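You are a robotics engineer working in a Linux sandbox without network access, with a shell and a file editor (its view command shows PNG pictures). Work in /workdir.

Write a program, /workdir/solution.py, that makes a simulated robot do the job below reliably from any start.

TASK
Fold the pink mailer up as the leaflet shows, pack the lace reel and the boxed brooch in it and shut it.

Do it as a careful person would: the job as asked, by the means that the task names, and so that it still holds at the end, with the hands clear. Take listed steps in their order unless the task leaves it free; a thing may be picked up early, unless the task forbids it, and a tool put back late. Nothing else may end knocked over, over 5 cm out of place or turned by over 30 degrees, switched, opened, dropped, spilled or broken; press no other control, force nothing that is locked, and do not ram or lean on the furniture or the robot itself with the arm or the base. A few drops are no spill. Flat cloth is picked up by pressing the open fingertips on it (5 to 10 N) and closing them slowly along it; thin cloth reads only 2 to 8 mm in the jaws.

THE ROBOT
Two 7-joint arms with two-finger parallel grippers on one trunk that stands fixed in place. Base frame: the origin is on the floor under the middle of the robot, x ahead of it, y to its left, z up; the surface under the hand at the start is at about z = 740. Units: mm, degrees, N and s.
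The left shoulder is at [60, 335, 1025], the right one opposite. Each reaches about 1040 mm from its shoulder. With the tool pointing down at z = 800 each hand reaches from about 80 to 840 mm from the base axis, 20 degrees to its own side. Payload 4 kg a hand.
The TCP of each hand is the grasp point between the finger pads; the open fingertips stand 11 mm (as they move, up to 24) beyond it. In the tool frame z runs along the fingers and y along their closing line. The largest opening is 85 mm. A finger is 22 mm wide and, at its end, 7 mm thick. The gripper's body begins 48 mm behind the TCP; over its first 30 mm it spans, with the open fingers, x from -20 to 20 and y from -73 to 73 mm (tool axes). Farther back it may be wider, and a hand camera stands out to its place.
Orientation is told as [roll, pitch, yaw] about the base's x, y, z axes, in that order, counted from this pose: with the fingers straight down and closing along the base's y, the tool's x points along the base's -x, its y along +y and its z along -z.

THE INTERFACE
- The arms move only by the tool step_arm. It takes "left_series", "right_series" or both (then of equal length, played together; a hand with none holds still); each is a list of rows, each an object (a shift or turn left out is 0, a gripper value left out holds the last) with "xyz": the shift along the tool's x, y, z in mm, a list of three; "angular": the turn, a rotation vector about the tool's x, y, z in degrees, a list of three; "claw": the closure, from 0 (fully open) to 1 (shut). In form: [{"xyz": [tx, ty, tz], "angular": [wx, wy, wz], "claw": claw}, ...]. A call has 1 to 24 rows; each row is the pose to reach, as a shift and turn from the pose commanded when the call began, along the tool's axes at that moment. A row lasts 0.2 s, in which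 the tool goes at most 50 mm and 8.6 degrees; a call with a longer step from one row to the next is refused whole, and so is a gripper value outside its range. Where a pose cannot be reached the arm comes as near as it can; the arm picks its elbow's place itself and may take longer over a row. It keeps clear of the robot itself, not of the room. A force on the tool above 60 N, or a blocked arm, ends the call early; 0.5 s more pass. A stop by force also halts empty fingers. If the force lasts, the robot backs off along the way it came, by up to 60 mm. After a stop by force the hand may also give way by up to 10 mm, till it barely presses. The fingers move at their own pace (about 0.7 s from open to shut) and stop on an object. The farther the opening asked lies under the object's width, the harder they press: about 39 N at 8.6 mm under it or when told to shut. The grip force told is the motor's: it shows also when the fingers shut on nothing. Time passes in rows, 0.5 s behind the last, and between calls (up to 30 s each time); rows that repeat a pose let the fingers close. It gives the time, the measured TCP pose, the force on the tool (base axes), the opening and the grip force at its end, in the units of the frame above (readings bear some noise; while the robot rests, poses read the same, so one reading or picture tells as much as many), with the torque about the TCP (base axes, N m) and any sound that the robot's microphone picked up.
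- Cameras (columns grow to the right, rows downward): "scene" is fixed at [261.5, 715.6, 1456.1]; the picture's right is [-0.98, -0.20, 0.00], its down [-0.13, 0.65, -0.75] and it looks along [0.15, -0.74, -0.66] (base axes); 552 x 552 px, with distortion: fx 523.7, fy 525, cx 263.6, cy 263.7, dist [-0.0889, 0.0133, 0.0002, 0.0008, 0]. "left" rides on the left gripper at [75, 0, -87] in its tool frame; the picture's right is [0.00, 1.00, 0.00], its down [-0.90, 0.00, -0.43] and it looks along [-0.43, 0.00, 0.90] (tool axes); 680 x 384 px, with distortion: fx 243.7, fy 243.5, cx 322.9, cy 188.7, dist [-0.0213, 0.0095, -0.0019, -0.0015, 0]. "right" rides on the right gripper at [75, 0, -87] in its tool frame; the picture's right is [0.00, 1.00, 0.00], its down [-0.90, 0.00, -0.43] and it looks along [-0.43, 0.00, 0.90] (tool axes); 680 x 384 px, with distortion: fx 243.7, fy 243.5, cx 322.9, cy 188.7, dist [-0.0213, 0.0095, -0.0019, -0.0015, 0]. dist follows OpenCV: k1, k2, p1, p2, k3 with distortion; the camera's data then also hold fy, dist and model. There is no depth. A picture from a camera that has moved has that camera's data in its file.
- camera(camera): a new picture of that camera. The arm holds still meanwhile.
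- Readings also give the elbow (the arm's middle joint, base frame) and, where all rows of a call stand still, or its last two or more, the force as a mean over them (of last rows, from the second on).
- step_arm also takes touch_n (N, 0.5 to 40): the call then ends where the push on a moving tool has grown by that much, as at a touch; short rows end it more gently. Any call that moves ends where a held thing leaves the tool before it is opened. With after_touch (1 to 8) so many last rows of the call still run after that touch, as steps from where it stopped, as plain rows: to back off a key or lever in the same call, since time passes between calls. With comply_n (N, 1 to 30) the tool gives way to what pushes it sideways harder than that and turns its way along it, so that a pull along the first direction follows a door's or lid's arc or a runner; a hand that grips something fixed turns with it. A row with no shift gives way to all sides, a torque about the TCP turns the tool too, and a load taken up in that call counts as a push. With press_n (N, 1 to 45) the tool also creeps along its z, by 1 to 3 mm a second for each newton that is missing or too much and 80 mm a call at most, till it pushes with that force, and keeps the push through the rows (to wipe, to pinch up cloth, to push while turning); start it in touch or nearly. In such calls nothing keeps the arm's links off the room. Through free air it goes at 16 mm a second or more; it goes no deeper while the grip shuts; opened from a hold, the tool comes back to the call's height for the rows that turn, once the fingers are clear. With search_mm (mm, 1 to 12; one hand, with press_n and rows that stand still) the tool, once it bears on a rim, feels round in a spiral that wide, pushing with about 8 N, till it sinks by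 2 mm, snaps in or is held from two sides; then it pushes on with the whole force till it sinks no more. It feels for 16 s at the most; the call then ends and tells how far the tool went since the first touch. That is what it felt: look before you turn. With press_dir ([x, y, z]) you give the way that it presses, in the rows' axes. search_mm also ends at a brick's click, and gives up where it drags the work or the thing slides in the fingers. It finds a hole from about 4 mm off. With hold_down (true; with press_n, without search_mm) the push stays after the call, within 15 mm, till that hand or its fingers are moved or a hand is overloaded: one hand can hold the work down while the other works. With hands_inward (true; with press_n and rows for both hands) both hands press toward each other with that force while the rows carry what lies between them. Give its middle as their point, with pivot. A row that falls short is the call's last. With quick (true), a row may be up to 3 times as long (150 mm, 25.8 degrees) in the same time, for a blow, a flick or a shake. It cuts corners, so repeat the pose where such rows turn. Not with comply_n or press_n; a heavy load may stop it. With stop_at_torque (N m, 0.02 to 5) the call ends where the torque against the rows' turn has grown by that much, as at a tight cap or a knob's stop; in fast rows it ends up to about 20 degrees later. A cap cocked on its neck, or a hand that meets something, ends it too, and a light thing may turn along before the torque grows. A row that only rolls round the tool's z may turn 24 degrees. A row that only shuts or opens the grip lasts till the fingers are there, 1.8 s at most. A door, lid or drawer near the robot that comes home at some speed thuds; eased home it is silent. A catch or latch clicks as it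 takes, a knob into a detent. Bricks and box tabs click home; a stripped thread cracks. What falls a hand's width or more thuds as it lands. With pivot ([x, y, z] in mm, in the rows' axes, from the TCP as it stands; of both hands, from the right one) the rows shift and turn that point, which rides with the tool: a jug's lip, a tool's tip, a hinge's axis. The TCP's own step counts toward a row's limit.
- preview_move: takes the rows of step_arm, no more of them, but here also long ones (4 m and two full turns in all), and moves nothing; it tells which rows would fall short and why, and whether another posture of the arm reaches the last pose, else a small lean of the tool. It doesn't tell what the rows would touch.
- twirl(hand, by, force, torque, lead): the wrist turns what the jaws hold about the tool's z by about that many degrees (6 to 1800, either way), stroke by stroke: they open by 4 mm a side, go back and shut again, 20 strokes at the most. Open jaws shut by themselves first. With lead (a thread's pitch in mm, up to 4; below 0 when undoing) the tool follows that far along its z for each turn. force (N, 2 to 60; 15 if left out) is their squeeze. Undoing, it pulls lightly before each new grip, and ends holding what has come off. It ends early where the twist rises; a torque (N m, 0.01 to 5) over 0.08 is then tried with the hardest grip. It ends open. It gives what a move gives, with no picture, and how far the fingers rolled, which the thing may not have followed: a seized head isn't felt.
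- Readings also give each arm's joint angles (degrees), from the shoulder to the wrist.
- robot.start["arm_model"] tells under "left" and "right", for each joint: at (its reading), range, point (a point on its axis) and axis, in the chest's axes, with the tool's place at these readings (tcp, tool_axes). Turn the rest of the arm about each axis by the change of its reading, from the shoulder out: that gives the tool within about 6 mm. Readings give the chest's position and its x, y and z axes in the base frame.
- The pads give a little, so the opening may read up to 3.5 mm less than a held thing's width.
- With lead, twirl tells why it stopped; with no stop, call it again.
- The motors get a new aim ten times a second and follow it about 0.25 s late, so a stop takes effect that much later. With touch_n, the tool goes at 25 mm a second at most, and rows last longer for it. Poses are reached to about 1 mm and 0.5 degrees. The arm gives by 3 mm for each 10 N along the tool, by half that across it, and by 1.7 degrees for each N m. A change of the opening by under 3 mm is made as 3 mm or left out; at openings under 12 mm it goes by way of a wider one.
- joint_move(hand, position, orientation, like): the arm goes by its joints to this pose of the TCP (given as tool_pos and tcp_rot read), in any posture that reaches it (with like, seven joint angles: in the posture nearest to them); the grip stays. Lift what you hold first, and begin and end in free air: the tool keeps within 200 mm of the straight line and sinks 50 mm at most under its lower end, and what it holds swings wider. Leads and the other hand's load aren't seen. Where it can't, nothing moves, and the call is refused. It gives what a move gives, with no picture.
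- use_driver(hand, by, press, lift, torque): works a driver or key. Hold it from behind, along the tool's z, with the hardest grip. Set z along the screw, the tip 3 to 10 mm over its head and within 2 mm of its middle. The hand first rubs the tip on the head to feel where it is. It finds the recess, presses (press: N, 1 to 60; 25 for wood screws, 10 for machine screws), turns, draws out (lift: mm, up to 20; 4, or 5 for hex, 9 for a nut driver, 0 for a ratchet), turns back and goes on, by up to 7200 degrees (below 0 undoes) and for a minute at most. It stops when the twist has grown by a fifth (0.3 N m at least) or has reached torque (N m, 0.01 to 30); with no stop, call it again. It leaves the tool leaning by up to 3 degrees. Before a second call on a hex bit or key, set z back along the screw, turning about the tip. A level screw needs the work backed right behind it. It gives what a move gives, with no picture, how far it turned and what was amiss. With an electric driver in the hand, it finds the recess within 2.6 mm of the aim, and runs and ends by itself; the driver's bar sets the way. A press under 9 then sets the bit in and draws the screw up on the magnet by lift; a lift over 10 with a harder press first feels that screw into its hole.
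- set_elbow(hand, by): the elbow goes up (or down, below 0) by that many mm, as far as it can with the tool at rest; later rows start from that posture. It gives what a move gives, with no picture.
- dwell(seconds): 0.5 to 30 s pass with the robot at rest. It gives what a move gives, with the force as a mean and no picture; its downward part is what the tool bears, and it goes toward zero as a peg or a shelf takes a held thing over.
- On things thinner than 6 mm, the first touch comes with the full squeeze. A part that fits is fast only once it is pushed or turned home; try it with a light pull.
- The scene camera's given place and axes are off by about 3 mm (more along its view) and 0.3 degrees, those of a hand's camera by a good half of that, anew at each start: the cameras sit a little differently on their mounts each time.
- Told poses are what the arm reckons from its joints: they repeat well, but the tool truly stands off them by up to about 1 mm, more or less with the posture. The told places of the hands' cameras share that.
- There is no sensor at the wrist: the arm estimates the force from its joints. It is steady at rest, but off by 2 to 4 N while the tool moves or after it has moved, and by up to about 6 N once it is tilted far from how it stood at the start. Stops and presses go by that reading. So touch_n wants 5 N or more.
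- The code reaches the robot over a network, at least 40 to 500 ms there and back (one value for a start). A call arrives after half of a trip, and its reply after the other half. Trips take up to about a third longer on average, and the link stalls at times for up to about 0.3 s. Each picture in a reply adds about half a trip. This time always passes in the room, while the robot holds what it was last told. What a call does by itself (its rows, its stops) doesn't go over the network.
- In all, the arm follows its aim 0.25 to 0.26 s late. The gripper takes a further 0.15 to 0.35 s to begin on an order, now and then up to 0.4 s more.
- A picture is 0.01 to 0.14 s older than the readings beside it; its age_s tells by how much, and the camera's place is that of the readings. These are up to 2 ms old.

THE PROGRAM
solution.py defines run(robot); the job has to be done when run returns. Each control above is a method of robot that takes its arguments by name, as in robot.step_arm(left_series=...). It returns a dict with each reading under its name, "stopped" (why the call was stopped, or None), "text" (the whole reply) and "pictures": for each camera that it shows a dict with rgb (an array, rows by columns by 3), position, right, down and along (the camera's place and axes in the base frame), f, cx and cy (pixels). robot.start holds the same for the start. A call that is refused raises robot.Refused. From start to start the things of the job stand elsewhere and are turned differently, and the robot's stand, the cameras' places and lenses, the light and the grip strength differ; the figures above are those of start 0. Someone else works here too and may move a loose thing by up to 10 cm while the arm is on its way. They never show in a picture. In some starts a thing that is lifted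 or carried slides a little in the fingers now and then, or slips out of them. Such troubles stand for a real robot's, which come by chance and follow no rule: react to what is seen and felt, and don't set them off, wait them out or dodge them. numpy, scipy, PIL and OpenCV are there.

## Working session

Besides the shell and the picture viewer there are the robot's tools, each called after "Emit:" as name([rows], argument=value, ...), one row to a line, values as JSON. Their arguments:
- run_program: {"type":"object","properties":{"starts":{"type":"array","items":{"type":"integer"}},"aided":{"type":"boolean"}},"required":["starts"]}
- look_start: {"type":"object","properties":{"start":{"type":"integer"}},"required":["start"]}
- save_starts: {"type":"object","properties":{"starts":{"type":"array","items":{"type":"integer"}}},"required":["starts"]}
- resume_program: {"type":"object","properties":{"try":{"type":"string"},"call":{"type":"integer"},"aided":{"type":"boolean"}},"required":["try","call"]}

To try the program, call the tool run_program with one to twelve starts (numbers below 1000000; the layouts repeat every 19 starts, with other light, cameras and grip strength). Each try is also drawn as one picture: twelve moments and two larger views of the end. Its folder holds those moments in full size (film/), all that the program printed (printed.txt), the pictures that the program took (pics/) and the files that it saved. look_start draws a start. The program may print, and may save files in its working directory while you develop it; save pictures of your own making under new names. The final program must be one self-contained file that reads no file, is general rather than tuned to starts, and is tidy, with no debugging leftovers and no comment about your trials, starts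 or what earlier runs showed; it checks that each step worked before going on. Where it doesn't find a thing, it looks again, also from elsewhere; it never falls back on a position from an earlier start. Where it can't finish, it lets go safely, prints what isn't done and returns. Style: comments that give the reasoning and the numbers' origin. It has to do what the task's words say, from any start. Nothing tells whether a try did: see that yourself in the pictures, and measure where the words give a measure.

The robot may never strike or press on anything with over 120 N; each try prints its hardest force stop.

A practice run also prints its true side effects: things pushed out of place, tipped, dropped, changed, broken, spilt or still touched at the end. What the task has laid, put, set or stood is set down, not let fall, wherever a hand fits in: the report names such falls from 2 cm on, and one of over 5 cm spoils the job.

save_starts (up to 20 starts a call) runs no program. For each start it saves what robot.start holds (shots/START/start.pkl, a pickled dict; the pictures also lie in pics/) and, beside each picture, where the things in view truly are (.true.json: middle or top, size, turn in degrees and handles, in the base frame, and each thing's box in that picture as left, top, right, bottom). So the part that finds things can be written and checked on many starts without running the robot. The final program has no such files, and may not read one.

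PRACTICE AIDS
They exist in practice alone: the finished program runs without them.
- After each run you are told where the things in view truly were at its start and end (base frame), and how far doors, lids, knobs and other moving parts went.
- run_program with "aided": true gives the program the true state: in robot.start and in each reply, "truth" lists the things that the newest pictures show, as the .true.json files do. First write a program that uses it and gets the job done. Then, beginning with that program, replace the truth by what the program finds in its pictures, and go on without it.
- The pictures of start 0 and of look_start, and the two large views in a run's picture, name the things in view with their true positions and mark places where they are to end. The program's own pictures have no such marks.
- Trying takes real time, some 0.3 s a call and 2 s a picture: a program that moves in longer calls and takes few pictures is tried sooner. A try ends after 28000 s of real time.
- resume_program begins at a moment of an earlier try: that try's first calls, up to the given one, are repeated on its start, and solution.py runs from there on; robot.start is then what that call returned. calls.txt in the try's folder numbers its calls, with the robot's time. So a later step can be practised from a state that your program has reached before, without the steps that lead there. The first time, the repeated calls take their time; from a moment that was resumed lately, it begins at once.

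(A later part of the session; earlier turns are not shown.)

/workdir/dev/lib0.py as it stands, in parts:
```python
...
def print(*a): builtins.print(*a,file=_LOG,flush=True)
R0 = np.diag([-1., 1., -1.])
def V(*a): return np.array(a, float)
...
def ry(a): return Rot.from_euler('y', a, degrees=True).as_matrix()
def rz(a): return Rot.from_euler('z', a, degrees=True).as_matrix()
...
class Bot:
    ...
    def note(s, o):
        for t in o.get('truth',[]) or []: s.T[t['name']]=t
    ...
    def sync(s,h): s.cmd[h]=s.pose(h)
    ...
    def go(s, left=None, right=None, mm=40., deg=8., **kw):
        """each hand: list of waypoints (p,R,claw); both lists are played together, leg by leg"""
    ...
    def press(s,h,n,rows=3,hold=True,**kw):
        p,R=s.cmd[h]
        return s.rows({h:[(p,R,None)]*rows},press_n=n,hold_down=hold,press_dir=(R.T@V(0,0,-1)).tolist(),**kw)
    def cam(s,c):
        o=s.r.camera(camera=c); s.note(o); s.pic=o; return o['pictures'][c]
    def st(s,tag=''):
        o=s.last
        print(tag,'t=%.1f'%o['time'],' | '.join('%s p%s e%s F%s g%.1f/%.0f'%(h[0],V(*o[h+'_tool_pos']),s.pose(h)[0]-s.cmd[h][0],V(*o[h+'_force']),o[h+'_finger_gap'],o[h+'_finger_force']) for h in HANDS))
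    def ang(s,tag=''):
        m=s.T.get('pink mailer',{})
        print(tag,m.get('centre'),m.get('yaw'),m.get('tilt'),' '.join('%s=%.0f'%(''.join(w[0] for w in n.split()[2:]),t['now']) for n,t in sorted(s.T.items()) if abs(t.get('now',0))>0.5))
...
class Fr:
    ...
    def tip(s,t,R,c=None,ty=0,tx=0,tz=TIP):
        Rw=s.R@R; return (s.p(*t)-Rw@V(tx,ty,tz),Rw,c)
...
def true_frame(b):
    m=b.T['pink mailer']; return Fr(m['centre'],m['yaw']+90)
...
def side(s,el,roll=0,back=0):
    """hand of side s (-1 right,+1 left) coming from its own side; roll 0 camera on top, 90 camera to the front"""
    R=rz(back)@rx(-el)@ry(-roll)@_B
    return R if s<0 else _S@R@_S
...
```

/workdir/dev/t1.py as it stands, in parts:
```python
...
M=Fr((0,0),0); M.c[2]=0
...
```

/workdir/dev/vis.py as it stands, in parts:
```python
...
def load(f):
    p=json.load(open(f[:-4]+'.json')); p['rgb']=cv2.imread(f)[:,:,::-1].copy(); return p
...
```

```bash
cd /workdir; cat dev/geo.py; cat dev/t1.py; cat dev/vis.py; cat dev/mk.sh dev/L dev/mont.py
```

```text
import numpy as np, cv2
from scipy.spatial.transform import Rotation as Rot
from scipy.spatial import cKDTree
def V(*a): return np.array(a,float)
def boxpts(x,y,z,s=3.):
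    g=[np.linspace(a,b,max(2,int(abs(b-a)/s)+1)) for a,b in (x,y,z)]
    P=np.stack(np.meshgrid(*g,indexing='ij'),-1)
    m=np.ones(P.shape[:3],bool); m[1:-1,1:-1,1:-1]=False
    return P[m]
def bar(a,b,r,hx):
    a,b=V(*a),V(*b); L=np.linalg.norm(b-a); u=(b-a)/L; n=V(-u[1],u[0])
    P=boxpts((-hx,hx),(-r*.7,L+r*.7),(-r,r)); yz=a+P[:,1:2]*u+P[:,2:3]*n
    return np.c_[P[:,0],yz]
def cyl(r,z0,z1):
    a,z=np.meshgrid(np.linspace(0,6.283,50),np.arange(z0,z1,5.)); return np.c_[r*np.cos(a.ravel()),r*np.sin(a.ravel()),z.ravel()]
def tipz(gap): return -32.7+np.sqrt(57.15**2-(gap/2-5.2+9.5)**2*0-(gap/2+0.0-5.0)**2*1.0) if False else 24-57.15*(np.cos(np.arcsin(4.5/57.15))-np.cos(np.arcsin((gap/2+4.5)/57.15)))*13/24.5
def grip(gap):
    g=gap/2; t=tipz(gap); P={'pad':[],'link':[]}
    for s in (1,-1):
        m=V(1,s,1); k=g/42.5
        P['pad']+=[boxpts((-11,11),(g,g+7),(t-37,t),2)*m, boxpts((-11,11),(g+7,g+13),(t-39,t-6),2)*m]
        P['link']+=[bar((g+12,t-45),(g+24+3*k,t-47),6,14)*m, bar((g+24+3*k,t-47),(57+9*k**.5,-64-25*k),6,17)*m, bar((g+10,t-45),(13,-82),6,19)*m]
    P={k:np.vstack(v) for k,v in P.items()}
    P['palm']=np.vstack([boxpts((-20,20),(-22,22),(-70,-48)),boxpts((-20,20),(-42,42),(-100,-70))])
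    P['body']=np.vstack([cyl(38,-215,-93),cyl(46,-355,-215)])
    P['block']=boxpts((-55,-30),(-18,18),(-125,-80))
    P['cam']=np.vstack([boxpts((66,101),(-15,15),(-117,-81)),boxpts((38,70),(-5,5),(-125,-102)),boxpts((38,82),(-45,45),(-180,-140),5)])
    return P
def mir(p): return [(x,-y) for x,y in p]
ear=[(54.5,79.8),(112,79.8),(111,103.5),(96.5,128),(58.5,128),(54.5,124)]
wing=[(116.5,72),(121,90),(131,105),(143,117),(157,127),(187,127),(206,72)]
PAN={'base':(None,None,None,[(-51.6,-83.2),(51.6,-83.2),(51.6,83.2),(-51.6,83.2)]),
 'fw':('base',(-51.6,0),(0,1),[(-113.5,-79.8),(-51.6,-79.8),(-51.6,79.8),(-113.5,79.8)]),
 'bw':('base',(51.6,0),(0,-1),[(114.8,-79.8),(51.6,-79.8),(51.6,79.8),(114.8,79.8)]),
 'l':('bw',(114.8,0),(0,-1),[(114.8,-72),(214.2,-72),(214.2,72),(114.8,72)]),
 'tf':('l',(214.2,0),(0,-1),[(214.2,-69),(255,-69),(266,-64),(270.4,-53),(270.4,53),(266,64),(255,69),(214.2,69)])}
for n,s in (('l',1),('r',-1)):
    f=(lambda p:p) if s>0 else mir
    PAN[n+'be']=('bw',(0,s*79.8),(s,0),f(ear)); PAN[n+'fe']=('fw',(0,s*79.8),(s,0),f([(-x,y) for x,y in ear]))
    PAN[n+'lw']=('l',(0,s*72),(s,0),f(wing))
    PAN[n+'ow']=('base',(0,s*83.2),(s,0),f([(-53,83.2),(53,83.2),(53,146.3),(-53,146.3)]))
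    PAN[n+'wt']=(n+'ow',(0,s*146.3),(s,0),f([(-49,146.3),(49,146.3),(49,153),(-49,153)]))
    PAN[n+'iw']=(n+'wt',(0,s*153),(s,0),f([(-48.5,153),(48.5,153),(46,214.5),(-46,214.5)]))
def xf(n,A):
    par,p,ax,_=PAN[n]
    if par is None: return np.eye(3),V(0,0,1.4)
    R,t=xf(par,A); Q=Rot.from_rotvec(V(*ax,0)*np.radians(A.get(n,0))).as_matrix(); p=V(*p,0)
    return R@Q, t+R@(p-Q@p)
def polydist(q,poly):
    poly=np.array(poly,float); a=poly; b=np.roll(poly,-1,0); d=b-a
    t=np.clip(((q[:,None]-a)*d).sum(-1)/(d*d).sum(-1),0,1); e=q[:,None]-a-t[...,None]*d
    cr=d[:,0]*(q[:,None,1]-a[:,1])-d[:,1]*(q[:,None,0]-a[:,0]); ins=(cr>=0).all(1)|(cr<=0).all(1)
    return np.where(ins,0,np.linalg.norm(e,axis=-1).min(1))
def world(p,R,gap): return {k:v@R.T+p for k,v in grip(gap).items()}
def clear(p,R,gap,A,lim=8,skip=()):
    out=[]
    for k,W in world(p,R,gap).items():
        if W[:,2].min()<lim: out.append('%s-table %.0f'%(k,W[:,2].min()))
        for n in PAN:
            if n in skip: continue
            Q,t=xf(n,A); q=(W-t)@Q; q=q[abs(q[:,2])<lim+2]
            if len(q):
                d=np.hypot(polydist(q[:,:2],PAN[n][3]),q[:,2]).min()-1.4
                if d<lim: out.append('%s-%s %.0f'%(k,n,d))
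    return ', '.join(out)
def hands(a,b):
    A=np.vstack(list(world(*a).values())); B=np.vstack(list(world(*b).values()))
    return cKDTree(A).query(B)[0].min()
def draw(H,A,fn=None,sc=1.1):
    ims=[]
    for (u,v,o) in ((V(1,0,0),V(0,0,-1),(200,300)),(V(0,-1,0),V(0,0,-1),(250,300)),(V(0,-1,0),V(-1,0,0),(250,200))):
        im=np.full((int(340*sc),int(500*sc),3),255,np.uint8); pr=lambda X:(np.c_[X@u+o[0],X@v+o[1]]*sc).astype(np.int32)
        for i,h in enumerate(H):
            for k,W in world(*h).items():
                q=pr(W); m=(q[:,0]>=0)&(q[:,0]<im.shape[1])&(q[:,1]>=0)&(q[:,1]<im.shape[0]); im[q[m,1],q[m,0]]=((0,0,0),(200,80,0))[i%2]
        for n in PAN:
            Q,t=xf(n,A); P=np.c_[np.array(PAN[n][3]),np.zeros(len(PAN[n][3]))]@Q.T+t
            cv2.polylines(im,[pr(P)],True,(160,60,255),1)
        ims.append(im)
    im=np.hstack(ims)
    if fn: cv2.imwrite(fn,im)
    return im
import sys; sys.path.insert(0,'/workdir/dev')
from geo import *
exec(open('/workdir/dev/lib0.py').read().replace("_LOG=open('log.txt','w')","_LOG=sys.stdout"))
M=Fr((0,0),0); M.c[2]=0
def H(t,gap): return (t[0],t[1],gap)
import cv2,json,numpy as np
def load(f):
    p=json.load(open(f[:-4]+'.json')); p['rgb']=cv2.imread(f)[:,:,::-1].copy(); return p
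def proj(p,X):
    X=np.asarray(X,float); d=X-np.array(p['position']); z=d@np.array(p['along']); z=np.where(z>1,z,np.nan)
    x=d@np.array(p['right'])/z; y=d@np.array(p['down'])/z
    k1,k2,p1,p2,k3=p['dist']; r=x*x+y*y; s=1+k1*r+k2*r*r+k3*r**3
    return np.stack([p['f']*(x*s+2*p1*x*y+p2*(r+2*x*x))+p['cx'], p['fy']*(y*s+p1*(r+2*y*y)+2*p2*x*y)+p['cy']],-1)
def plane(p,o,u,v,ur,vr,s,grid=10,lab=50):
    U,W=np.meshgrid(np.arange(ur[0],ur[1],1/s),np.arange(vr[0],vr[1],1/s))
    X=np.array(o)+U[...,None]*np.array(u)+W[...,None]*np.array(v)
    q=np.nan_to_num(proj(p,X),nan=-9).astype(np.float32)
    im=cv2.remap(p['rgb'][:,:,::-1].copy(),q[...,0],q[...,1],cv2.INTER_CUBIC)
    if grid:
        for a in range(int(np.ceil(ur[0]/grid))*grid,ur[1],grid):
            for b in range(int(np.ceil(vr[0]/grid))*grid,vr[1],grid):
                cv2.circle(im,(int(round((a-ur[0])*s)),int(round((b-vr[0])*s))),2 if a%lab==0 and b%lab==0 else 1,(255,255,0) if a%lab==0 and b%lab==0 else (0,255,255),-1)
            if a%lab==0: cv2.putText(im,str(a),(int((a-ur[0])*s)-10,12),0,.4,(0,255,0),1)
        for b in range(int(np.ceil(vr[0]/lab))*lab,vr[1],lab): cv2.putText(im,str(b),(0,int((b-vr[0])*s)+4),0,.4,(0,255,0),1)
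    return im
#!/bin/bash
cd /workdir; cat dev/lib0.py "$@" > solution.py
#!/bin/bash
d=$(ls -d /workdir/runs/* | tail -1); echo $d; cat $d/log.txt | cut -c1-220
import sys,cv2,numpy as np
# usage: mont.py out cols scale files...
out,cols,sc=sys.argv[1],int(sys.argv[2]),float(sys.argv[3])
ims=[]
for f in sys.argv[4:]:
    crop=None
    if ':' in f: f,c=f.split(':'); crop=list(map(int,c.split(',')))
    im=cv2.imread(f)
    if crop: im=im[crop[1]:crop[3],crop[0]:crop[2]]
    im=cv2.resize(im,None,fx=sc,fy=sc,interpolation=cv2.INTER_CUBIC if sc>1 else cv2.INTER_AREA)
    cv2.putText(im,f.split('/')[-1][:-4],(3,14),0,0.45,(0,255,255),1)
    ims.append(im)
rows=[]
for i in range(0,len(ims),cols):
    r=ims[i:i+cols]; H=max(a.shape[0] for a in r)
    rows.append(np.hstack([np.pad(a,((0,H-a.shape[0]),(0,0),(0,0))) for a in r]))
W=max(r.shape[1] for r in rows)
cv2.imwrite(out,np.vstack([np.pad(r,((0,0),(0,W-r.shape[1]),(0,0))) for r in rows]))
```

View /workdir/start0/pics/000_scene.png

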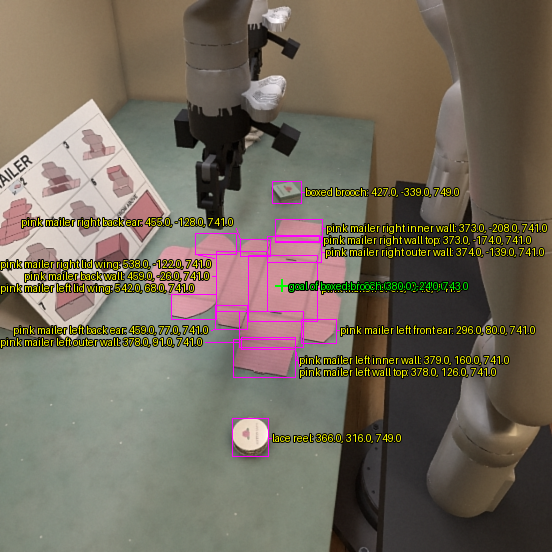

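```bash
cd /workdir; python3 -c "
import json
t=json.load(open('shots/0/pics/000_scene.true.json'))
for x in (t if isinstance(t,list) else t['things']): print({k:v for k,v in x.items() if k not in ('box',)})
" | cut -c1-420; ls shots/0 shots/0/pics; cat dev/e5.py; cat dev/e4.py
```

```text
{'name': 'pink mailer', 'centre': [376.0, -24.0, 741.0], 'size': [166.0, 103.0, 3.0], 'yaw': -91.0, 'tilt': 0, 'foot_top_z': [740.0, 743.0]}
{'name': 'lace reel', 'centre': [366.0, 316.0, 749.0], 'size': [54.0, 54.0, 18.0], 'yaw': -76.0, 'tilt': 0, 'foot_top_z': [740.0, 758.0]}
{'name': 'pink mailer inside', 'top': [380.0, -24.0, 743.0], 'size': [122.0, 76.0], 'yaw': -91.0}
{'name': 'boxed brooch', 'centre': [427.0, -339.0, 749.0], 'size': [54.0, 54.0, 18.0], 'yaw': 124.0, 'tilt': 0, 'foot_top_z': [740.0, 758.0]}
{'name': 'pink mailer right back ear', 'centre': [455.0, -128.0, 741.0], 'handles': [[451.0, -145.0, 741.0]], 'moves': 'turns', 'axis': [-1.0, 0.02, 0.0], 'pivot': [458.0, -106.0, 741.0], 'now': 0.0, 'shut_open': [90.0, 0.0]}
{'name': 'pink mailer right inner wall', 'centre': [373.0, -208.0, 741.0], 'handles': [[372.0, -231.0, 741.0]], 'moves': 'turns', 'axis': [-1.0, 0.02, 0.0], 'pivot': [373.0, -177.0, 741.0], 'now': -0.0, 'shut_open': [90.0, 0.0]}
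{'name': 'pink mailer right lid wing', 'centre': [538.0, -122.0, 741.0], 'handles': [[548.0, -145.0, 741.0]], 'moves': 'turns', 'axis': [-1.0, 0.02, 0.0], 'pivot': [537.0, -99.0, 741.0], 'now': 0.0, 'shut_open': [90.0, 0.0]}
{'name': 'pink mailer right wall top', 'centre': [373.0, -174.0, 741.0], 'moves': 'turns', 'axis': [-1.0, 0.02, 0.0], 'pivot': [373.0, -171.0, 741.0], 'now': -0.0, 'shut_open': [90.0, 0.0]}
{'name': 'pink mailer left inner wall', 'centre': [379.0, 160.0, 741.0], 'handles': [[379.0, 183.0, 741.0]], 'moves': 'turns', 'axis': [1.0, -0.02, 0.0], 'pivot': [378.0, 129.0, 741.0], 'now': -0.0, 'shut_open': [90.0, 0.0]}
{'name': 'pink mailer left wall top', 'centre': [378.0, 126.0, 741.0], 'moves': 'turns', 'axis': [1.0, -0.02, 0.0], 'pivot': [378.0, 122.0, 741.0], 'now': -0.0, 'shut_open': [90.0, 0.0]}
{'name': 'pink mailer left back ear', 'centre': [459.0, 77.0, 741.0], 'handles': [[455.0, 94.0, 741.0]], 'moves': 'turns', 'axis': [1.0, -0.02, 0.0], 'pivot': [461.0, 54.0, 741.0], 'now': 0.0, 'shut_open': [90.0, 0.0]}
{'name': 'pink mailer left outer wall', 'centre': [378.0, 91.0, 741.0], 'moves': 'turns', 'axis': [1.0, -0.02, 0.0], 'pivot': [377.0, 59.0, 741.0], 'now': -0.0, 'shut_open': [90.0, 0.0]}
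{'name': 'pink mailer right outer wall', 'centre': [374.0, -139.0, 741.0], 'moves': 'turns', 'axis': [-1.0, 0.02, 0.0], 'pivot': [374.0, -108.0, 741.0], 'now': -0.0, 'shut_open': [90.0, 0.0]}
{'name': 'pink mailer left lid wing', 'centre': [542.0, 68.0, 741.0], 'handles': [[552.0, 91.0, 741.0]], 'moves': 'turns', 'axis': [1.0, -0.02, 0.0], 'pivot': [540.0, 45.0, 741.0], 'now': 0.0, 'shut_open': [90.0, 0.0]}
{'name': 'pink mailer left front ear', 'centre': [296.0, 80.0, 741.0], 'handles': [[300.0, 96.0, 741.0]], 'moves': 'turns', 'axis': [1.0, -0.02, 0.0], 'pivot': [293.0, 57.0, 741.0], 'now': -0.0, 'shut_open': [90.0, 0.0]}
{'name': 'pink mailer back wall', 'centre': [459.0, -26.0, 741.0], 'moves': 'turns', 'axis': [-0.02, -1.0, 0.0], 'pivot': [427.0, -25.0, 741.0], 'now': -0.0, 'shut_open': [90.0, 0.0]}
shots/0:
pics
start.pkl

shots/0/pics:
000_left.json
000_left.png
000_left.true.json
000_right.json
000_right.png
000_right.true.json
000_scene.json
000_scene.png
000_scene.true.json
def run(robot):
    b=Bot(robot); M=Fr((376,-24.5),-1.2)
    RL=side(1,55,90)
    b.go(left=M.tip((20,30,40),RL,1), right=M.tip((-122,-35,70),R0,1))
    b.go(left=M.tip((20,30,9),RL,1)); b.cam('right')
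    b.press('left',30); b.st('press')
    def trial(name,R,c,**k):
        print('==',name)
        T=lambda x,z: M.tip((x,-35,z),R,c,**k)
        b.go(right=[T(-121,20),T(-121,5)]); b.go(right=[T(-120,-1.5),T(-109,-1.5)],mm=3); b.st('in')
        b.go(right=[T(-109,3),T(-108,15)],mm=4); b.st('up'); b.ang()
        b.go(right=T(-130,15),mm=30); b.ang()
        b.go(right=[T(-130,30),T(-90,30),T(-90,4),T(-90,20)]); b.ang()
    trial('xface lean 8',ry(8)@R0,1,tx=-11)
    trial('outer lean 8',ry(8)@rz(-90)@R0,1,ty=7)
    b.go(left=M.tip((20,60,80),RL,1),right=M.tip((0,-130,120),side(-1,90),1)); b.st(); print(b.last['right_joint angles'])
    b.go(left=M.tip((-25,55,30),side(1,30),1),right=M.tip((200,-100,50),side(-1,10),1)); b.st(); print(b.last['right_joint angles'],b.last['right_elbow'],b.last['left_joint angles'],b.last['left_elbow'])
    b.go(right=M.tip((-100,-110,40),side(-1,15),1)); b.st(); print(b.last['right_joint angles'],b.last['right_elbow']); b.cam('scene'); b.cam('right')
def run(robot):
    t0=time.time()
    b=Bot(robot); b.ang()
    M=Fr((341,-26),3)
    def dw(s): b.last=robot.dwell(seconds=s); b.note(b.last)
    def A(tag): print(tag,'t=%.0f'%b.last['time'],b.T['pink mailer front wall']['now'],b.T['pink mailer left front ear']['now'],b.force('right'),b.T['pink mailer']['centre'],'real %.0f'%(time.time()-t0))
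    R=ry(-10)@rz(90)@R0
    T=lambda x,z,R=R: M.tip((x,-25,z),R,1,ty=-6)
    b.go(right=(b.cmd['right'][0]+V(-30,0,0),None)); b.go(right=(b.cmd['right'][0]+V(0,0,90),None)); b.go(right=T(-130,110)); b.go(right=T(-110,45))
    def arc(a,r=50):
        a=np.radians(a)
        return T(-51.5-r*np.cos(a)-1.4*np.sin(a),1.4+r*np.sin(a)-1.4*np.cos(a))
    def fold(top,w=0):
        b.go(right=[arc(a) for a in list(range(50,top,8))+[top]],mm=10); A('held')
        if w: dw(w); A('held %d'%w)
        b.go(right=[arc(a) for a in range(top,45,-8)],mm=10); A('free')
    def rev(a):
        b.go(right=[T(-110,90),T(-40,90),T(-40,45)])
        a=np.radians(a)
        b.go(right=T(-51.5-45/np.tan(a)+14,45),mm=8); A('rev held')
        b.go(right=T(-40,45),mm=10); A('free')
        b.go(right=[T(-40,90),T(-110,90),T(-110,45)])
    fold(120); fold(120); fold(120)
    rev(52); fold(120); rev(55); fold(120)
    fold(120,5); fold(120,15); fold(120,30); fold(120,30); fold(120,30)
    dw(30); A('rest')
```

```bash
cd /workdir; ls v | tail -50; for i in 008 009 010 011; do echo $i; cat runs/${i}_start0/log.txt | cut -c1-200 | tail -30; done
```

```text
a.png
b.png
s0.png
s1.png
008
press t=4.8 l p[387.8  35.1 766.2] e[ 0.5 -0.3  2.4] F[-0.7  1.4  4.6] g0.0/31 | r p[384.7 -84.9 765.7] e[-0.  -0.1  1.9] F[-1.4  0.4  7.8] g0.0/28
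drag t=8.1 l p[329.4  36.6 766.5] e[ 2.1 -0.1  2.7] F[1.9 2.1 6.9] g0.0/31 | r p[325.5 -84.1 765.8] e[ 0.7 -0.5  2. ] F[ 1.7 -0.6  6.5] g0.0/28
 [334.0, -24.0, 741.0] -91.0 0 
 [333.0, -24.0, 741.0] -91.0 0 
press t=17.1 l p[365.   55.2 765.2] e[0. 0. 0.] F[-4.   3.  19.3] g0.0/30 | r p[228.  -57.3 755.7] e[-0.8 -0.1 -0.1] F[-0.6 -0.1  3.3] g84.8/0
up t=22.4 l p[365.3  54.9 766.1] e[ 0.3 -0.3  0.9] F[-3.5  3.  21.3] g0.0/30 | r p[260.2 -58.2 790.3] e[-0.6 -0.5 -0.5] F[-1.7 -2.8 -2.4] g85.3/1
 [335.0, -24.0, 747.0] -90.0 4 bw=1 fw=18 lbe=4 lfe=1 llw=3 low=4
45 t=24.9 l p[366.7  54.6 765.4] e[ 1.7 -0.6  0.2] F[-1.1  2.8 19.6] g0.0/31 | r p[280.7 -58.6 799. ] e[-1.2 -0.5 -0.1] F[-4.2 -1.8 -0.5] g85.3/1
held [338.0, -25.0, 743.0] -89.0 1 fw=42 lbe=2 lfe=1 llw=1 low=2
free [338.0, -25.0, 741.0] -89.0 0 fw=19 lbe=1 lfe=1 llw=1 low=1
5s [338.0, -25.0, 741.0] -89.0 0 fw=19 lbe=1 lfe=1 llw=1 low=1
70 t=36.7 l p[367.1  53.9 765.3] e[ 2.1 -1.3  0.1] F[-0.8  1.7 19. ] g0.0/31 | r p[302.  -59.  803.1] e[-2.  -0.5  0.5] F[-4.7 -1.6  2.4] g85.3/1
held [340.0, -26.0, 741.0] -88.0 0 fw=63 lbe=1 lfe=1 llw=1 low=1
free [340.0, -26.0, 741.0] -88.0 0 fw=30 lbe=1 lfe=1 llw=1 low=1
5s [340.0, -26.0, 741.0] -88.0 0 fw=30 lbe=1 lfe=1 llw=1 low=1
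90 t=50.3 l p[367.3  53.7 765.3] e[ 2.3 -1.5  0.1] F[-0.5  1.6 19.3] g0.0/31 | r p[320.  -58.5 806.9] e[-1.   0.3  0.8] F[-4.5 -0.7  2.6] g85.3/1
held [341.0, -26.0, 741.0] -87.0 0 fw=79 lbe=1 lfe=1 llw=1 low=1
free [341.0, -26.0, 741.0] -87.0 0 fw=39 lbe=1 lfe=1 llw=1 low=1
5s [341.0, -26.0, 741.0] -87.0 0 fw=39 lbe=1 lfe=1 llw=1 low=1
110 t=65.5 l p[367.5  53.8 765.2] e[ 2.5 -1.4  0. ] F[-0.7  0.3 20. ] g0.0/31 | r p[336.9 -58.6 804.3] e[-1.3  0.5  0.8] F[-4.8  1.1  2.9] g85.3/2
held [341.0, -26.0, 741.0] -87.0 0 fw=97 lbe=1 lfe=1 llw=1 low=1
free [341.0, -26.0, 741.0] -87.0 0 fw=49 lbe=1 lfe=1 llw=1 low=1
5s [341.0, -26.0, 741.0] -87.0 0 fw=49 lbe=1 lfe=1 llw=1 low=1
130 t=83.6 l p[367.6  53.8 765.2] e[ 2.6 -1.4  0. ] F[-0.6  0.1 20.2] g0.0/31 | r p[353.4 -59.1 796.8] e[-0.   0.3  1.5] F[-1.8 -0.1  5.2] g85.3/2
held [341.0, -26.0, 741.0] -87.0 0 fw=117 lbe=1 lfe=1 llw=1 low=1
free [341.0, -26.0, 741.0] -87.0 0 fw=61 lbe=1 lfe=1 llw=1 low=1
5s [341.0, -26.0, 741.0] -87.0 0 fw=61 lbe=1 lfe=1 llw=1 low=1
35s [341.0, -26.0, 741.0] -87.0 0 fw=61 lbe=1 lfe=1 llw=1 low=1
009
 [341.0, -26.0, 741.0] -87.0 0 fw=61 lbe=1 lfe=1 llw=1 low=1
130 t=137.0 l p[367.7  53.9 765.2] e[0.  0.1 0. ] F[-0.5  0.5 20.2] g0.0/30 | r p[308.1 -52.6 801.4] e[0.  0.2 0.3] F[-2.3 -1.4  3.9] g0.0/32
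held [341.0, -26.0, 741.0] -87.0 0 fw=128 lbe=1 llw=1
free [341.0, -26.0, 741.0] -87.0 0 fw=67 lbe=1 llw=1
130 t=144.4 l p[367.7  53.9 765.2] e[0.  0.1 0. ] F[-0.3  0.6 20.2] g0.0/30 | r p[307.8 -52.7 801.7] e[-0.3  0.1  0.6] F[-2.4 -1.8  4.8] g0.0/31
held [341.0, -26.0, 741.0] -87.0 0 fw=128 lbe=1 llw=1
 t=175.3 l p[367.8  53.9 765.2] e[0.1 0.1 0. ] F[-0.5  0.7 20.4] g0.0/31 | r p[307.6 -52.5 801.7] e[-0.5  0.3  0.6] F[-2.4 -1.2  4.2] g0.0/31
held 30 [341.0, -26.0, 741.0] -87.0 0 fw=127 lbe=1 llw=1
free [341.0, -26.0, 741.0] -87.0 0 fw=75 lbe=1 llw=1
150 t=183.3 l p[367.8  53.9 765.2] e[0.1 0.1 0. ] F[-0.1  0.7 20.1] g0.0/30 | r p[317.5 -52.1 792.2] e[-2.1  0.1  4.1] F[-6.3 -1.7 13.7] g0.0/31
held [341.0, -26.0, 741.0] -87.0 0 fw=142 lbe=1 lfe=-14 llw=1 rfe=-14
free [342.0, -26.0, 741.0] -87.0 0 fw=80 lbe=1 lfe=-5 llw=1 rfe=-5
165 t=192.7 l p[367.9  54.  765.2] e[0.2 0.2 0. ] F[ 0.   0.7 20.3] g0.0/31 | r p[322.3 -51.7 784.8] e[-2.6  0.2  8.6] F[-10.1  -4.5  23.2] g0.0/29
held [342.0, -26.0, 741.0] -87.0 0 fw=153 lbe=1 lfe=-46 llw=1 rfe=-46
free [342.0, -26.0, 741.0] -87.0 0 fw=86 lbe=1 lfe=-33 llw=1 rfe=-33
172 t=202.8 l p[367.9  53.9 765.2] e[0.2 0.1 0. ] F[ 0.3  2.2 20.2] g0.0/30 | r p[324.9 -51.9 779. ] e[-1.4 -0.1  8.8] F[-6.6 -4.7 24.5] g0.0/29
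held [342.0, -26.0, 741.0] -87.0 0 fw=161 lbe=1 lfe=-77 llw=1 rfe=-77
free [342.0, -26.0, 741.0] -87.0 0 fw=91 lbe=1 lfe=-38 llw=1 rfe=-38
178 t=213.2 l p[367.9  53.9 765.2] e[0.2 0.1 0. ] F[ 0.5  2.1 21.4] g0.0/30 | r p[325.  -51.6 778.2] e[-1.9  0.2 13.2] F[-8.3 -4.6 33.6] g0.0/30
held [342.0, -26.0, 741.0] -87.0 0 fw=162 lbe=1 lfe=-79 llw=1 rfe=-79
free [342.0, -26.0, 741.0] -87.0 0 fw=94 lbe=1 lfe=-42 llw=1 rfe=-42
-70 t=224.8 l p[365.9  53.2 767.3] e[-1.8 -0.6  2.1] F[-2.3 -1.2 19.8] g0.0/30 | r p[275.3 -54.5 814.2] e[3.7 0.2 3.7] F[ 6.5  0.1 10.3] g0.0/31
rev held [339.0, -26.0, 745.0] -87.0 4 bw=4 fw=60 lbe=1 lfe=-40 llw=1 low=1 rfe=-39
free [339.0, -26.0, 741.0] -87.0 0 fw=80 lbe=1 lfe=-37 llw=1 low=1 rfe=-36
-85 t=230.2 l p[362.6  53.7 765. ] e[-5.1 -0.1 -0.2] F[-6.2  0.1 20.7] g0.0/30 | r p[257.  -55.2 795.6] e[0.4 0.3 0.1] F[1.2 0.6 1.8] g0.0/31
rev held [332.0, -25.0, 741.0] -90.0 0 fw=48 lbe=1 lfe=-6 llw=1 low=1 rfe=-6 row=1
free [333.0, -25.0, 741.0] -90.0 0 fw=74 lbe=1 lfe=-22 llw=1 low=1 rfe=-22 row=1
-95 t=236.3 l p[363.  54. 765.] e[-4.7  0.2 -0.2] F[-4.4  1.6 20. ] g0.0/31 | r p[246.7 -56.5 795.7] e[ 0.1 -0.5  0.2] F[1.4 0.3 3.6] g0.0/31
rev held [332.0, -24.0, 741.0] -90.0 0 fw=40 lbe=1 lfe=-5 llw=1 low=1 rfe=-5 row=1
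free [332.0, -24.0, 741.0] -90.0 0 fw=71 lbe=1 lfe=-18 llw=1 low=1 rfe=-18 row=1
010
held t=136 118.8 0.9 [-3.5  0.5  1.6] [341.0, -26.0, 741.0] real 30
free t=139 64.1 0.9 [1.9 0.4 2.3] [341.0, -26.0, 741.0] real 41
held t=142 118.5 0.9 [-3.5 -0.1  2. ] [341.0, -26.0, 741.0] real 50
free t=144 66.0 0.9 [0.9 0.1 2.4] [342.0, -26.0, 741.0] real 60
held t=147 118.8 0.9 [-3.  -1.1  3.7] [342.0, -26.0, 741.0] real 71
free t=150 67.3 0.9 [ 0.5 -0.8  1.4] [342.0, -26.0, 741.0] real 82
rev held t=154 48.5 0.9 [0.  0.6 0.9] [342.0, -26.0, 741.0] real 100
free t=156 53.2 0.9 [-1.7  0.1  1.7] [342.0, -26.0, 741.0] real 106
held t=161 118.6 0.9 [-2.7 -0.5  2.1] [342.0, -26.0, 741.0] real 129
free t=164 68.0 0.9 [0.3 0.1 2.5] [342.0, -26.0, 741.0] real 142
rev held t=168 50.8 0.9 [ 0.8 -0.5  1.5] [342.0, -26.0, 741.0] real 158
free t=169 53.9 0.9 [-0.6 -0.2  1.3] [342.0, -26.0, 741.0] real 163
held t=175 118.1 0.9 [-4.5  0.9  2. ] [342.0, -26.0, 741.0] real 184
free t=178 68.4 0.9 [ 0.5 -1.   1.1] [342.0, -26.0, 741.0] real 194
held t=180 118.3 0.9 [-3.2  0.4  3. ] [342.0, -26.0, 741.0] real 204
held 5 t=186 118.0 0.9 [-2.7 -0.5  2.8] [342.0, -26.0, 741.0] real 222
free t=189 69.1 0.8 [0.5 0.5 1.9] [342.0, -26.0, 741.0] real 233
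held t=192 118.2 0.8 [-2.9  0.   3.2] [342.0, -26.0, 741.0] real 243
held 15 t=208 118.0 0.8 [-2.3  0.2  3.2] [342.0, -26.0, 741.0] real 290
free t=211 69.3 0.8 [-0.2 -0.6  1.8] [342.0, -26.0, 741.0] real 301
held t=214 118.3 0.8 [-2.8  1.2  3.6] [342.0, -26.0, 741.0] real 311
held 30 t=244 117.9 0.8 [-2.7  1.1  3.5] [342.0, -26.0, 741.0] real 403
free t=247 69.3 0.8 [-0.3  0.3  2. ] [342.0, -26.0, 741.0] real 416
held t=250 117.8 0.8 [-2.7 -0.3  3.1] [342.0, -26.0, 741.0] real 429
held 30 t=281 117.3 0.8 [-2.8 -0.3  3.1] [342.0, -26.0, 741.0] real 535
free t=284 69.3 0.8 [0.2 0.  2.3] [342.0, -26.0, 741.0] real 547
held t=287 117.5 0.8 [-3.2 -0.3  2.3] [342.0, -26.0, 741.0] real 559
held 30 t=318 117.5 0.8 [-3.6 -1.2  1.6] [343.0, -26.0, 741.0] real 648
free t=320 69.3 0.7 [0.6 0.3 3.1] [343.0, -26.0, 741.0] real 660
rest t=351 69.3 0.7 [0.5 0.3 3.2] [343.0, -26.0, 741.0] real 768
011
press t=5.5 l p[397.7  19.1 763.8] e[0. 0. 0.] F[-3.   6.9 25.9] g0.0/31 | r p[252.8 -56.9 833.9] e[-0.5  0.  -0.1] F[-0.6 -0.8  1.9] g0.0/28
== xface lean 8
in t=9.2 l p[397.8  19.  763.8] e[ 0.1 -0.1  0. ] F[-3.2  7.7 30.7] g0.0/31 | r p[253.5 -56.8 765. ] e[-5.2  0.3  1.2] F[-9.8 -0.9  6.3] g0.0/29
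up t=11.3 l p[398.4  19.1 763.9] e[0.7 0.  0.1] F[-3.   7.3 30. ] g0.0/31 | r p[259.1 -56.6 780.7] e[-0.6  0.5  0.4] F[-1.  -0.8 -0.6] g0.0/28
 [377.0, -25.0, 741.0] -91.0 0 
 [377.0, -25.0, 741.0] -91.0 0 
 [377.0, -25.0, 741.0] -91.0 0 
== outer lean 8
in t=19.6 l p[398.6  18.9 763.9] e[ 0.9 -0.2  0.1] F[-2.8  7.  30.1] g0.0/31 | r p[259.8 -56.8 764.1] e[-2.9  0.3  0.9] F[-6.8  1.6  3.7] g0.0/28
up t=21.7 l p[398.8  18.7 763.9] e[ 1.1 -0.4  0.1] F[-2.7  6.5 30. ] g0.0/31 | r p[262.9 -57.  780.1] e[-0.8  0.2  0.4] F[-0.5  0.5  0. ] g0.0/28
 [377.0, -25.0, 741.0] -90.0 0 
 [377.0, -25.0, 741.0] -90.0 0 
 [377.0, -25.0, 741.0] -90.0 0 
 t=26.4 l p[397.6  48.2 827.1] e[  0.1  -0.6 -12.6] F[-0.4  2.  -1.5] g0.0/30 | r p[ 373.2 -155.5  884.1] e[-0.1 -1.   0.1] F[-1.7  1.1  0.5] g0.0/29
[10.6, 21.5, -23.5, 116.3, 11.9, 44.1, 47.8]
 t=29.9 l p[351.8  51.5 770. ] e[ -0.8  -0.3 -12. ] F[-0.3  3.2 -0.8] g0.0/31 | r p[ 573.7 -152.3  794. ] e[ 0.3 -0.  -0.2] F[-0.8  1.9  4.2] g0.0/28
[-45.0, 95.0, -61.4, 82.6, -10.5, 49.8, 119.8] [350.8, -632.8, 994.0] [-38.7, 84.8, -57.0, 130.9, -14.9, -4.4, 121.5] [381.0, 598.1, 1068.1]
 t=32.5 l p[352.   51.4 769.8] e[ -0.6  -0.4 -12.2] F[ 0.2  2.9 -1.6] g0.0/31 | r p[ 272.6 -155.   786.8] e[-0.6  0.6  0.6] F[-0.2  3.3  4.9] g0.0/28
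[-71.1, 94.3, -45.8, 135.8, 0.2, 16.4, 131.9] [189.2, -729.9, 998.0]
```

```bash
cd /workdir; python3 - <<'E'
import json,glob
for i in range(19):
    for f in sorted(glob.glob(f'shots/{i}/pics/*.true.json')):
        t=json.load(open(f)); m=[x for x in t if x['name']=='pink mailer']
        if m: print(i,m[0]['centre'],m[0]['yaw']+90,m[0]['foot_top_z'],m[0]['size']); break
E
cat >> dev/lib0.py <<'E'
def _lift(s,h,d=V(0,0,30),c=None):
    s.go(**{h:(s.cmd[h][0]+d,None,c)}); s.sync(h)
Bot.lift=_lift
def _dw(s,t): s.last=s.r.dwell(seconds=t); s.note(s.last)
Bot.dw=_dw
E
cat > dev/e6.py <<'E'
def run(robot):
    b=Bot(robot); M=true_frame(b); b.ang()
    b.go(right=M.tip((10,0,30),R0,0,tz=11),left=(V(380,260,950),side(1,60),1))
    b.go(right=M.tip((10,0,5),R0,0,tz=11)); b.press('right',8,hold=False); b.st('press')
    p,R=b.cmd['right']
    b.go(right=(p,rz(25)@R),press_n=8,deg=5); b.st(); b.ang('turn25')
    p,R=b.cmd['right']
    b.go(right=(p,rz(-25)@R),press_n=8,deg=8); b.st(); b.ang('back')
    p,R=b.cmd['right']
    b.go(right=(p+V(-42,0,0),R),press_n=8,mm=15); b.st(); b.ang('drag')
    b.lift('right',V(0,0,40),1); b.cam('scene'); M=true_frame(b); b.ang()
    RT=ry(-10)@rz(90)@R0
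    T=lambda x,z: M.tip((x,35,z),RT,1,ty=7)
    print(RT)
    b.go(right=[T(200,80),T(280,20),T(280,3)])
    RL=side(1,30)
    b.go(left=[M.tip((-25,80,50),RL,1,tx=-11),M.tip((-25,55,6),RL,1,tx=-11)]); b.press('left',25); b.st('hold'); b.ang()
    b.go(right=[T(278,-1.5),T(266.5,-1.5)],mm=4); b.st('in'); b.ang()
    def arc(a,r): return T(51.6+r*np.cos(np.radians(a)),r*np.sin(np.radians(a))-0.5)
    b.go(right=[arc(2,214.5),arc(5,214),arc(10,214)],mm=8); b.st('10'); b.ang()
    b.go(right=[arc(a,213) for a in (15,20,25,30)],mm=20); b.st('30'); b.ang()
    b.go(right=[arc(a,212) for a in (35,40,45,50)],mm=20); b.st('50'); b.ang(); b.cam('scene')
    b.go(right=[arc(50,240)],mm=20); b.st('free'); b.ang(); b.cam('scene')
E
dev/mk.sh dev/e6.py; python3 -c "
exec(open('dev/t1.py').read())
print(ry(-10)@rz(90)@R0)"
```

```text
[[-0.  -1.   0.2]
 [-1.   0.   0. ]
 [-0.  -0.2 -1. ]]Traceback (most recent call last):
  File "<stdin>", line 4, in <module>
TypeError: string indices must be integers, not 'str'
```

```bash
cd /workdir; python3 - <<'E'
import json,glob
for i in range(19):
    for f in sorted(glob.glob(f'shots/{i}/pics/*.true.json')):
        t=json.load(open(f))['things']; m=[x for x in t if x['name']=='pink mailer']
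        if m: print(i,m[0]['centre'],m[0]['yaw']+90,m[0]['foot_top_z'],m[0]['size']); break
E
```

```text
0 [376.0, -24.0, 741.0] -1.0 [740.0, 743.0] [166.0, 103.0, 3.0]
1 [472.0, 30.0, 741.0] -3.0 [740.0, 743.0] [166.0, 103.0, 3.0]
2 [392.0, 73.0, 741.0] -48.0 [740.0, 743.0] [166.0, 103.0, 3.0]
3 [433.0, 31.0, 741.0] -4.0 [740.0, 743.0] [166.0, 103.0, 3.0]
4 [507.0, -117.0, 741.0] 36.0 [740.0, 743.0] [166.0, 103.0, 3.0]
5 [477.0, -24.0, 741.0] 38.0 [740.0, 743.0] [166.0, 103.0, 3.0]
6 [518.0, -63.0, 741.0] -18.0 [740.0, 743.0] [166.0, 103.0, 3.0]
7 [546.0, -148.0, 741.0] 126.0 [740.0, 743.0] [166.0, 103.0, 3.0]
8 [473.0, -64.0, 741.0] -57.0 [740.0, 743.0] [166.0, 103.0, 3.0]
9 [370.0, -171.0, 741.0] 4.0 [740.0, 743.0] [166.0, 103.0, 3.0]
10 [441.0, -13.0, 741.0] 5.0 [740.0, 743.0] [166.0, 103.0, 3.0]
11 [477.0, 93.0, 741.0] 2.0 [740.0, 743.0] [166.0, 103.0, 3.0]
12 [390.0, -80.0, 741.0] -14.0 [740.0, 743.0] [166.0, 103.0, 3.0]
13 [443.0, 12.0, 741.0] -35.0 [740.0, 743.0] [166.0, 103.0, 3.0]
14 [547.0, -11.0, 741.0] 32.0 [740.0, 743.0] [166.0, 103.0, 3.0]
15 [471.0, -109.0, 741.0] 2.0 [740.0, 743.0] [166.0, 103.0, 3.0]
16 [348.0, 75.0, 741.0] -9.0 [740.0, 743.0] [166.0, 103.0, 3.0]
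17 [367.0, -170.0, 741.0] -17.0 [740.0, 743.0] [166.0, 103.0, 3.0]
18 [453.0, 60.0, 741.0] 5.0 [740.0, 743.0] [166.0, 103.0, 3.0]
```

Emit:
run_program(starts=[0], aided=true)

```text
start 0: the program ran to its end; ended at 33 s after 18 calls; force stops 0; side effects: mailer is still touched; picture: runs/012_start0/film.png
truly, at the start (base frame, mm): pink mailer middle [376.0, -24.0, 741.0], turned -91.0 degrees; lace reel middle [366.0, 316.0, 749.0], turned -76.0 degrees; pink mailer inside top [380.0, -24.0, 743.0], turned -91.0 degrees; boxed brooch middle [427.0, -339.0, 749.0], turned 124.0 degrees; pink mailer right back ear middle [455.0, -128.0, 741.0], turned to 0.0 degrees (shut 90.0, open 0.0); pink mailer right inner wall middle [373.0, -208.0, 741.0], turned to -0.0 degrees (shut 90.0, open 0.0); pink mailer right lid wing middle [538.0, -122.0, 741.0], turned to 0.0 degrees (shut 90.0, open 0.0); pink mailer right wall top middle [373.0, -174.0, 741.0], turned to -0.0 degrees (shut 90.0, open 0.0); pink mailer left inner wall middle [379.0, 160.0, 741.0], turned to -0.0 degrees (shut 90.0, open 0.0); pink mailer left wall top middle [378.0, 126.0, 741.0], turned to -0.0 degrees (shut 90.0, open 0.0); pink mailer left back ear middle [459.0, 77.0, 741.0], turned to 0.0 degrees (shut 90.0, open 0.0); pink mailer left outer wall middle [378.0, 91.0, 741.0], turned to -0.0 degrees (shut 90.0, open 0.0); pink mailer right outer wall middle [374.0, -139.0, 741.0], turned to -0.0 degrees (shut 90.0, open 0.0); pink mailer left lid wing middle [542.0, 68.0, 741.0], turned to 0.0 degrees (shut 90.0, open 0.0); pink mailer left front ear middle [296.0, 80.0, 741.0], turned to -0.0 degrees (shut 90.0, open 0.0); pink mailer back wall middle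 [459.0, -26.0, 741.0], turned to -0.0 degrees (shut 90.0, open 0.0)
truly, at the end (base frame, mm): pink mailer middle [345.0, -24.0, 741.0], turned -91.0 degrees; lace reel middle [366.0, 316.0, 749.0], turned -76.0 degrees; pink mailer inside top [349.0, -24.0, 743.0], turned -91.0 degrees; boxed brooch middle [427.0, -339.0, 749.0], turned 124.0 degrees; pink mailer left outer wall middle [347.0, 91.0, 742.0], turned to 0.4 degrees (shut 90.0, open 0.0); pink mailer left front ear middle [266.0, 80.0, 742.0], turned to 0.0 degrees (shut 90.0, open 0.0); pink mailer left wall top middle [348.0, 126.0, 742.0], turned to 0.0 degrees (shut 90.0, open 0.0); pink mailer front wall middle [263.0, -23.0, 742.0], turned to 0.2 degrees (shut 90.0, open 0.0); pink mailer left back ear middle [429.0, 77.0, 742.0], turned to 0.0 degrees (shut 90.0, open 0.0); pink mailer left inner wall middle [349.0, 160.0, 742.0], turned to -0.0 degrees (shut 90.0, open 0.0); pink mailer back wall middle [429.0, -25.0, 742.0], turned to -0.0 degrees (shut 90.0, open 0.0); pink mailer right front ear middle [262.0, -125.0, 742.0], turned to 0.0 degrees (shut 90.0, open 0.0); pink mailer right outer wall middle [344.0, -139.0, 742.0], turned to 0.0 degrees (shut 90.0, open 0.0); pink mailer left lid wing middle [511.0, 68.0, 742.0], turned to 0.0 degrees (shut 90.0, open 0.0); pink mailer lid middle [510.0, -27.0, 742.0], turned to -0.0 degrees (shut 90.0, open 0.0); pink mailer right back ear middle [425.0, -128.0, 742.0], turned to 0.0 degrees (shut 90.0, open 0.0)
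truly, parts that move: pink mailer right back ear turns from 90 (shut) to 0 (open) degrees: 0 at the start, 0 to 0 on the way, 0 at the end; pink mailer right inner wall turns from 90 (shut) to 0 (open) degrees: -0 at the start, -0 to -0 on the way, -0 at the end; pink mailer right lid wing turns from 90 (shut) to 0 (open) degrees: 0 at the start, 0 to 0 on the way, 0 at the end; pink mailer right wall top turns from 90 (shut) to 0 (open) degrees: -0 at the start, -0 to -0 on the way, -0 at the end; pink mailer left inner wall turns from 90 (shut) to 0 (open) degrees: -0 at the start, -0 to -0 on the way, -0 at the end; pink mailer left wall top turns from 90 (shut) to 0 (open) degrees: -0 at the start, -0 to -0 on the way, 0 at the end; pink mailer left back ear turns from 90 (shut) to 0 (open) degrees: 0 at the start, 0 to 0 on the way, 0 at the end; pink mailer left outer wall turns from 90 (shut) to 0 (open) degrees: -0 at the start, -0 to 0.4 on the way, 0.4 at the end
```

```bash
cd /workdir; dev/L
```

```text
/workdir/runs/012_start0
 [376.0, -24.0, 741.0] -91.0 0 
press t=5.8 l p[380.2 260.  950.2] e[0.2 0.  0.2] F[ 0.5  0.9 -0.4] g0.0/31 | r p[385.8 -24.5 753.6] e[0. 0. 0.] F[-1.3  0.3  6.6] g85.3/1
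 t=7.7 l p[380.2 260.  950.2] e[0.2 0.  0.2] F[ 0.3  0.9 -0.3] g0.0/31 | r p[386.  -23.3 753.4] e[0. 0. 0.] F[-0.3  1.5  6.7] g85.5/1
turn25 [376.0, -24.0, 741.0] -91.0 0 
 t=9.4 l p[380.2 260.  950.2] e[0.2 0.  0.2] F[ 0.3  1.1 -0.3] g0.0/31 | r p[387.4 -23.8 753.3] e[0. 0. 0.] F[ 0.7 -0.1  5.6] g85.5/1
back [376.0, -24.0, 741.0] -91.0 0 
 t=10.9 l p[380.2 260.  950.1] e[0.2 0.  0.1] F[ 0.   1.3 -0.5] g0.0/30 | r p[346.7 -23.2 753.2] e[0. 0. 0.] F[4.7 1.6 8.5] g86.1/2
drag [346.0, -23.0, 741.0] -91.0 0 
 [346.0, -24.0, 742.0] -91.0 0 
[[-0.  -1.   0.2]
 [-1.   0.   0. ]
 [-0.  -0.2 -1. ]]
hold t=21.5 l p[321.9  46.8 764.1] e[0. 0. 0.] F[ 0.4  7.1 21.9] g0.0/29 | r p[533.4   5.4 839.7] e[-95.9  -0.7  71.8] F[-1.6  0.9  1. ] g0.0/31
 [346.0, -24.0, 741.0] -91.0 0 
in t=24.1 l p[321.7  46.8 764. ] e[-0.2  0.  -0.1] F[ 2.8  6.9 24.4] g0.0/29 | r p[519.7   7.4 834.2] e[-96.1   1.1  70.8] F[ 1.  -1.4  1.5] g0.0/31
 [346.0, -24.0, 741.0] -91.0 0 
10 t=26.3 l p[321.7  46.8 764. ] e[-0.2  0.  -0.1] F[ 2.4  6.8 24.5] g0.0/29 | r p[516.3   7.2 872.6] e[-95.3   0.8  71.1] F[-1.   0.4  0.7] g0.0/31
 [346.0, -24.0, 741.0] -91.0 0 
30 t=28.0 l p[321.7  46.7 764. ] e[-0.2 -0.1 -0.1] F[ 2.6  7.  24.4] g0.0/29 | r p[490.3  10.6 942.6] e[-95.1   3.8  71.7] F[-0.5 -1.2  1.6] g0.0/31
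 [345.0, -24.0, 741.0] -91.0 0 
50 t=30.4 l p[321.7  46.7 764. ] e[-0.2 -0.1 -0.1] F[ 1.7  7.2 24.4] g0.0/29 | r p[444.2  16.3 999.1] e[-93.    8.6  72.3] F[-1.  -1.2 -0.2] g0.0/31
 [345.0, -24.0, 741.0] -91.0 0 
free t=32.1 l p[321.7  46.6 764. ] e[-0.2 -0.2 -0.1] F[ 1.5  7.2 24.1] g0.0/29 | r p[ 461.9   13.8 1020.8] e[-93.3   6.4  72.6] F[-1.6  0.8  0.3] g0.0/31
 [345.0, -24.0, 741.0] -91.0 0 
```

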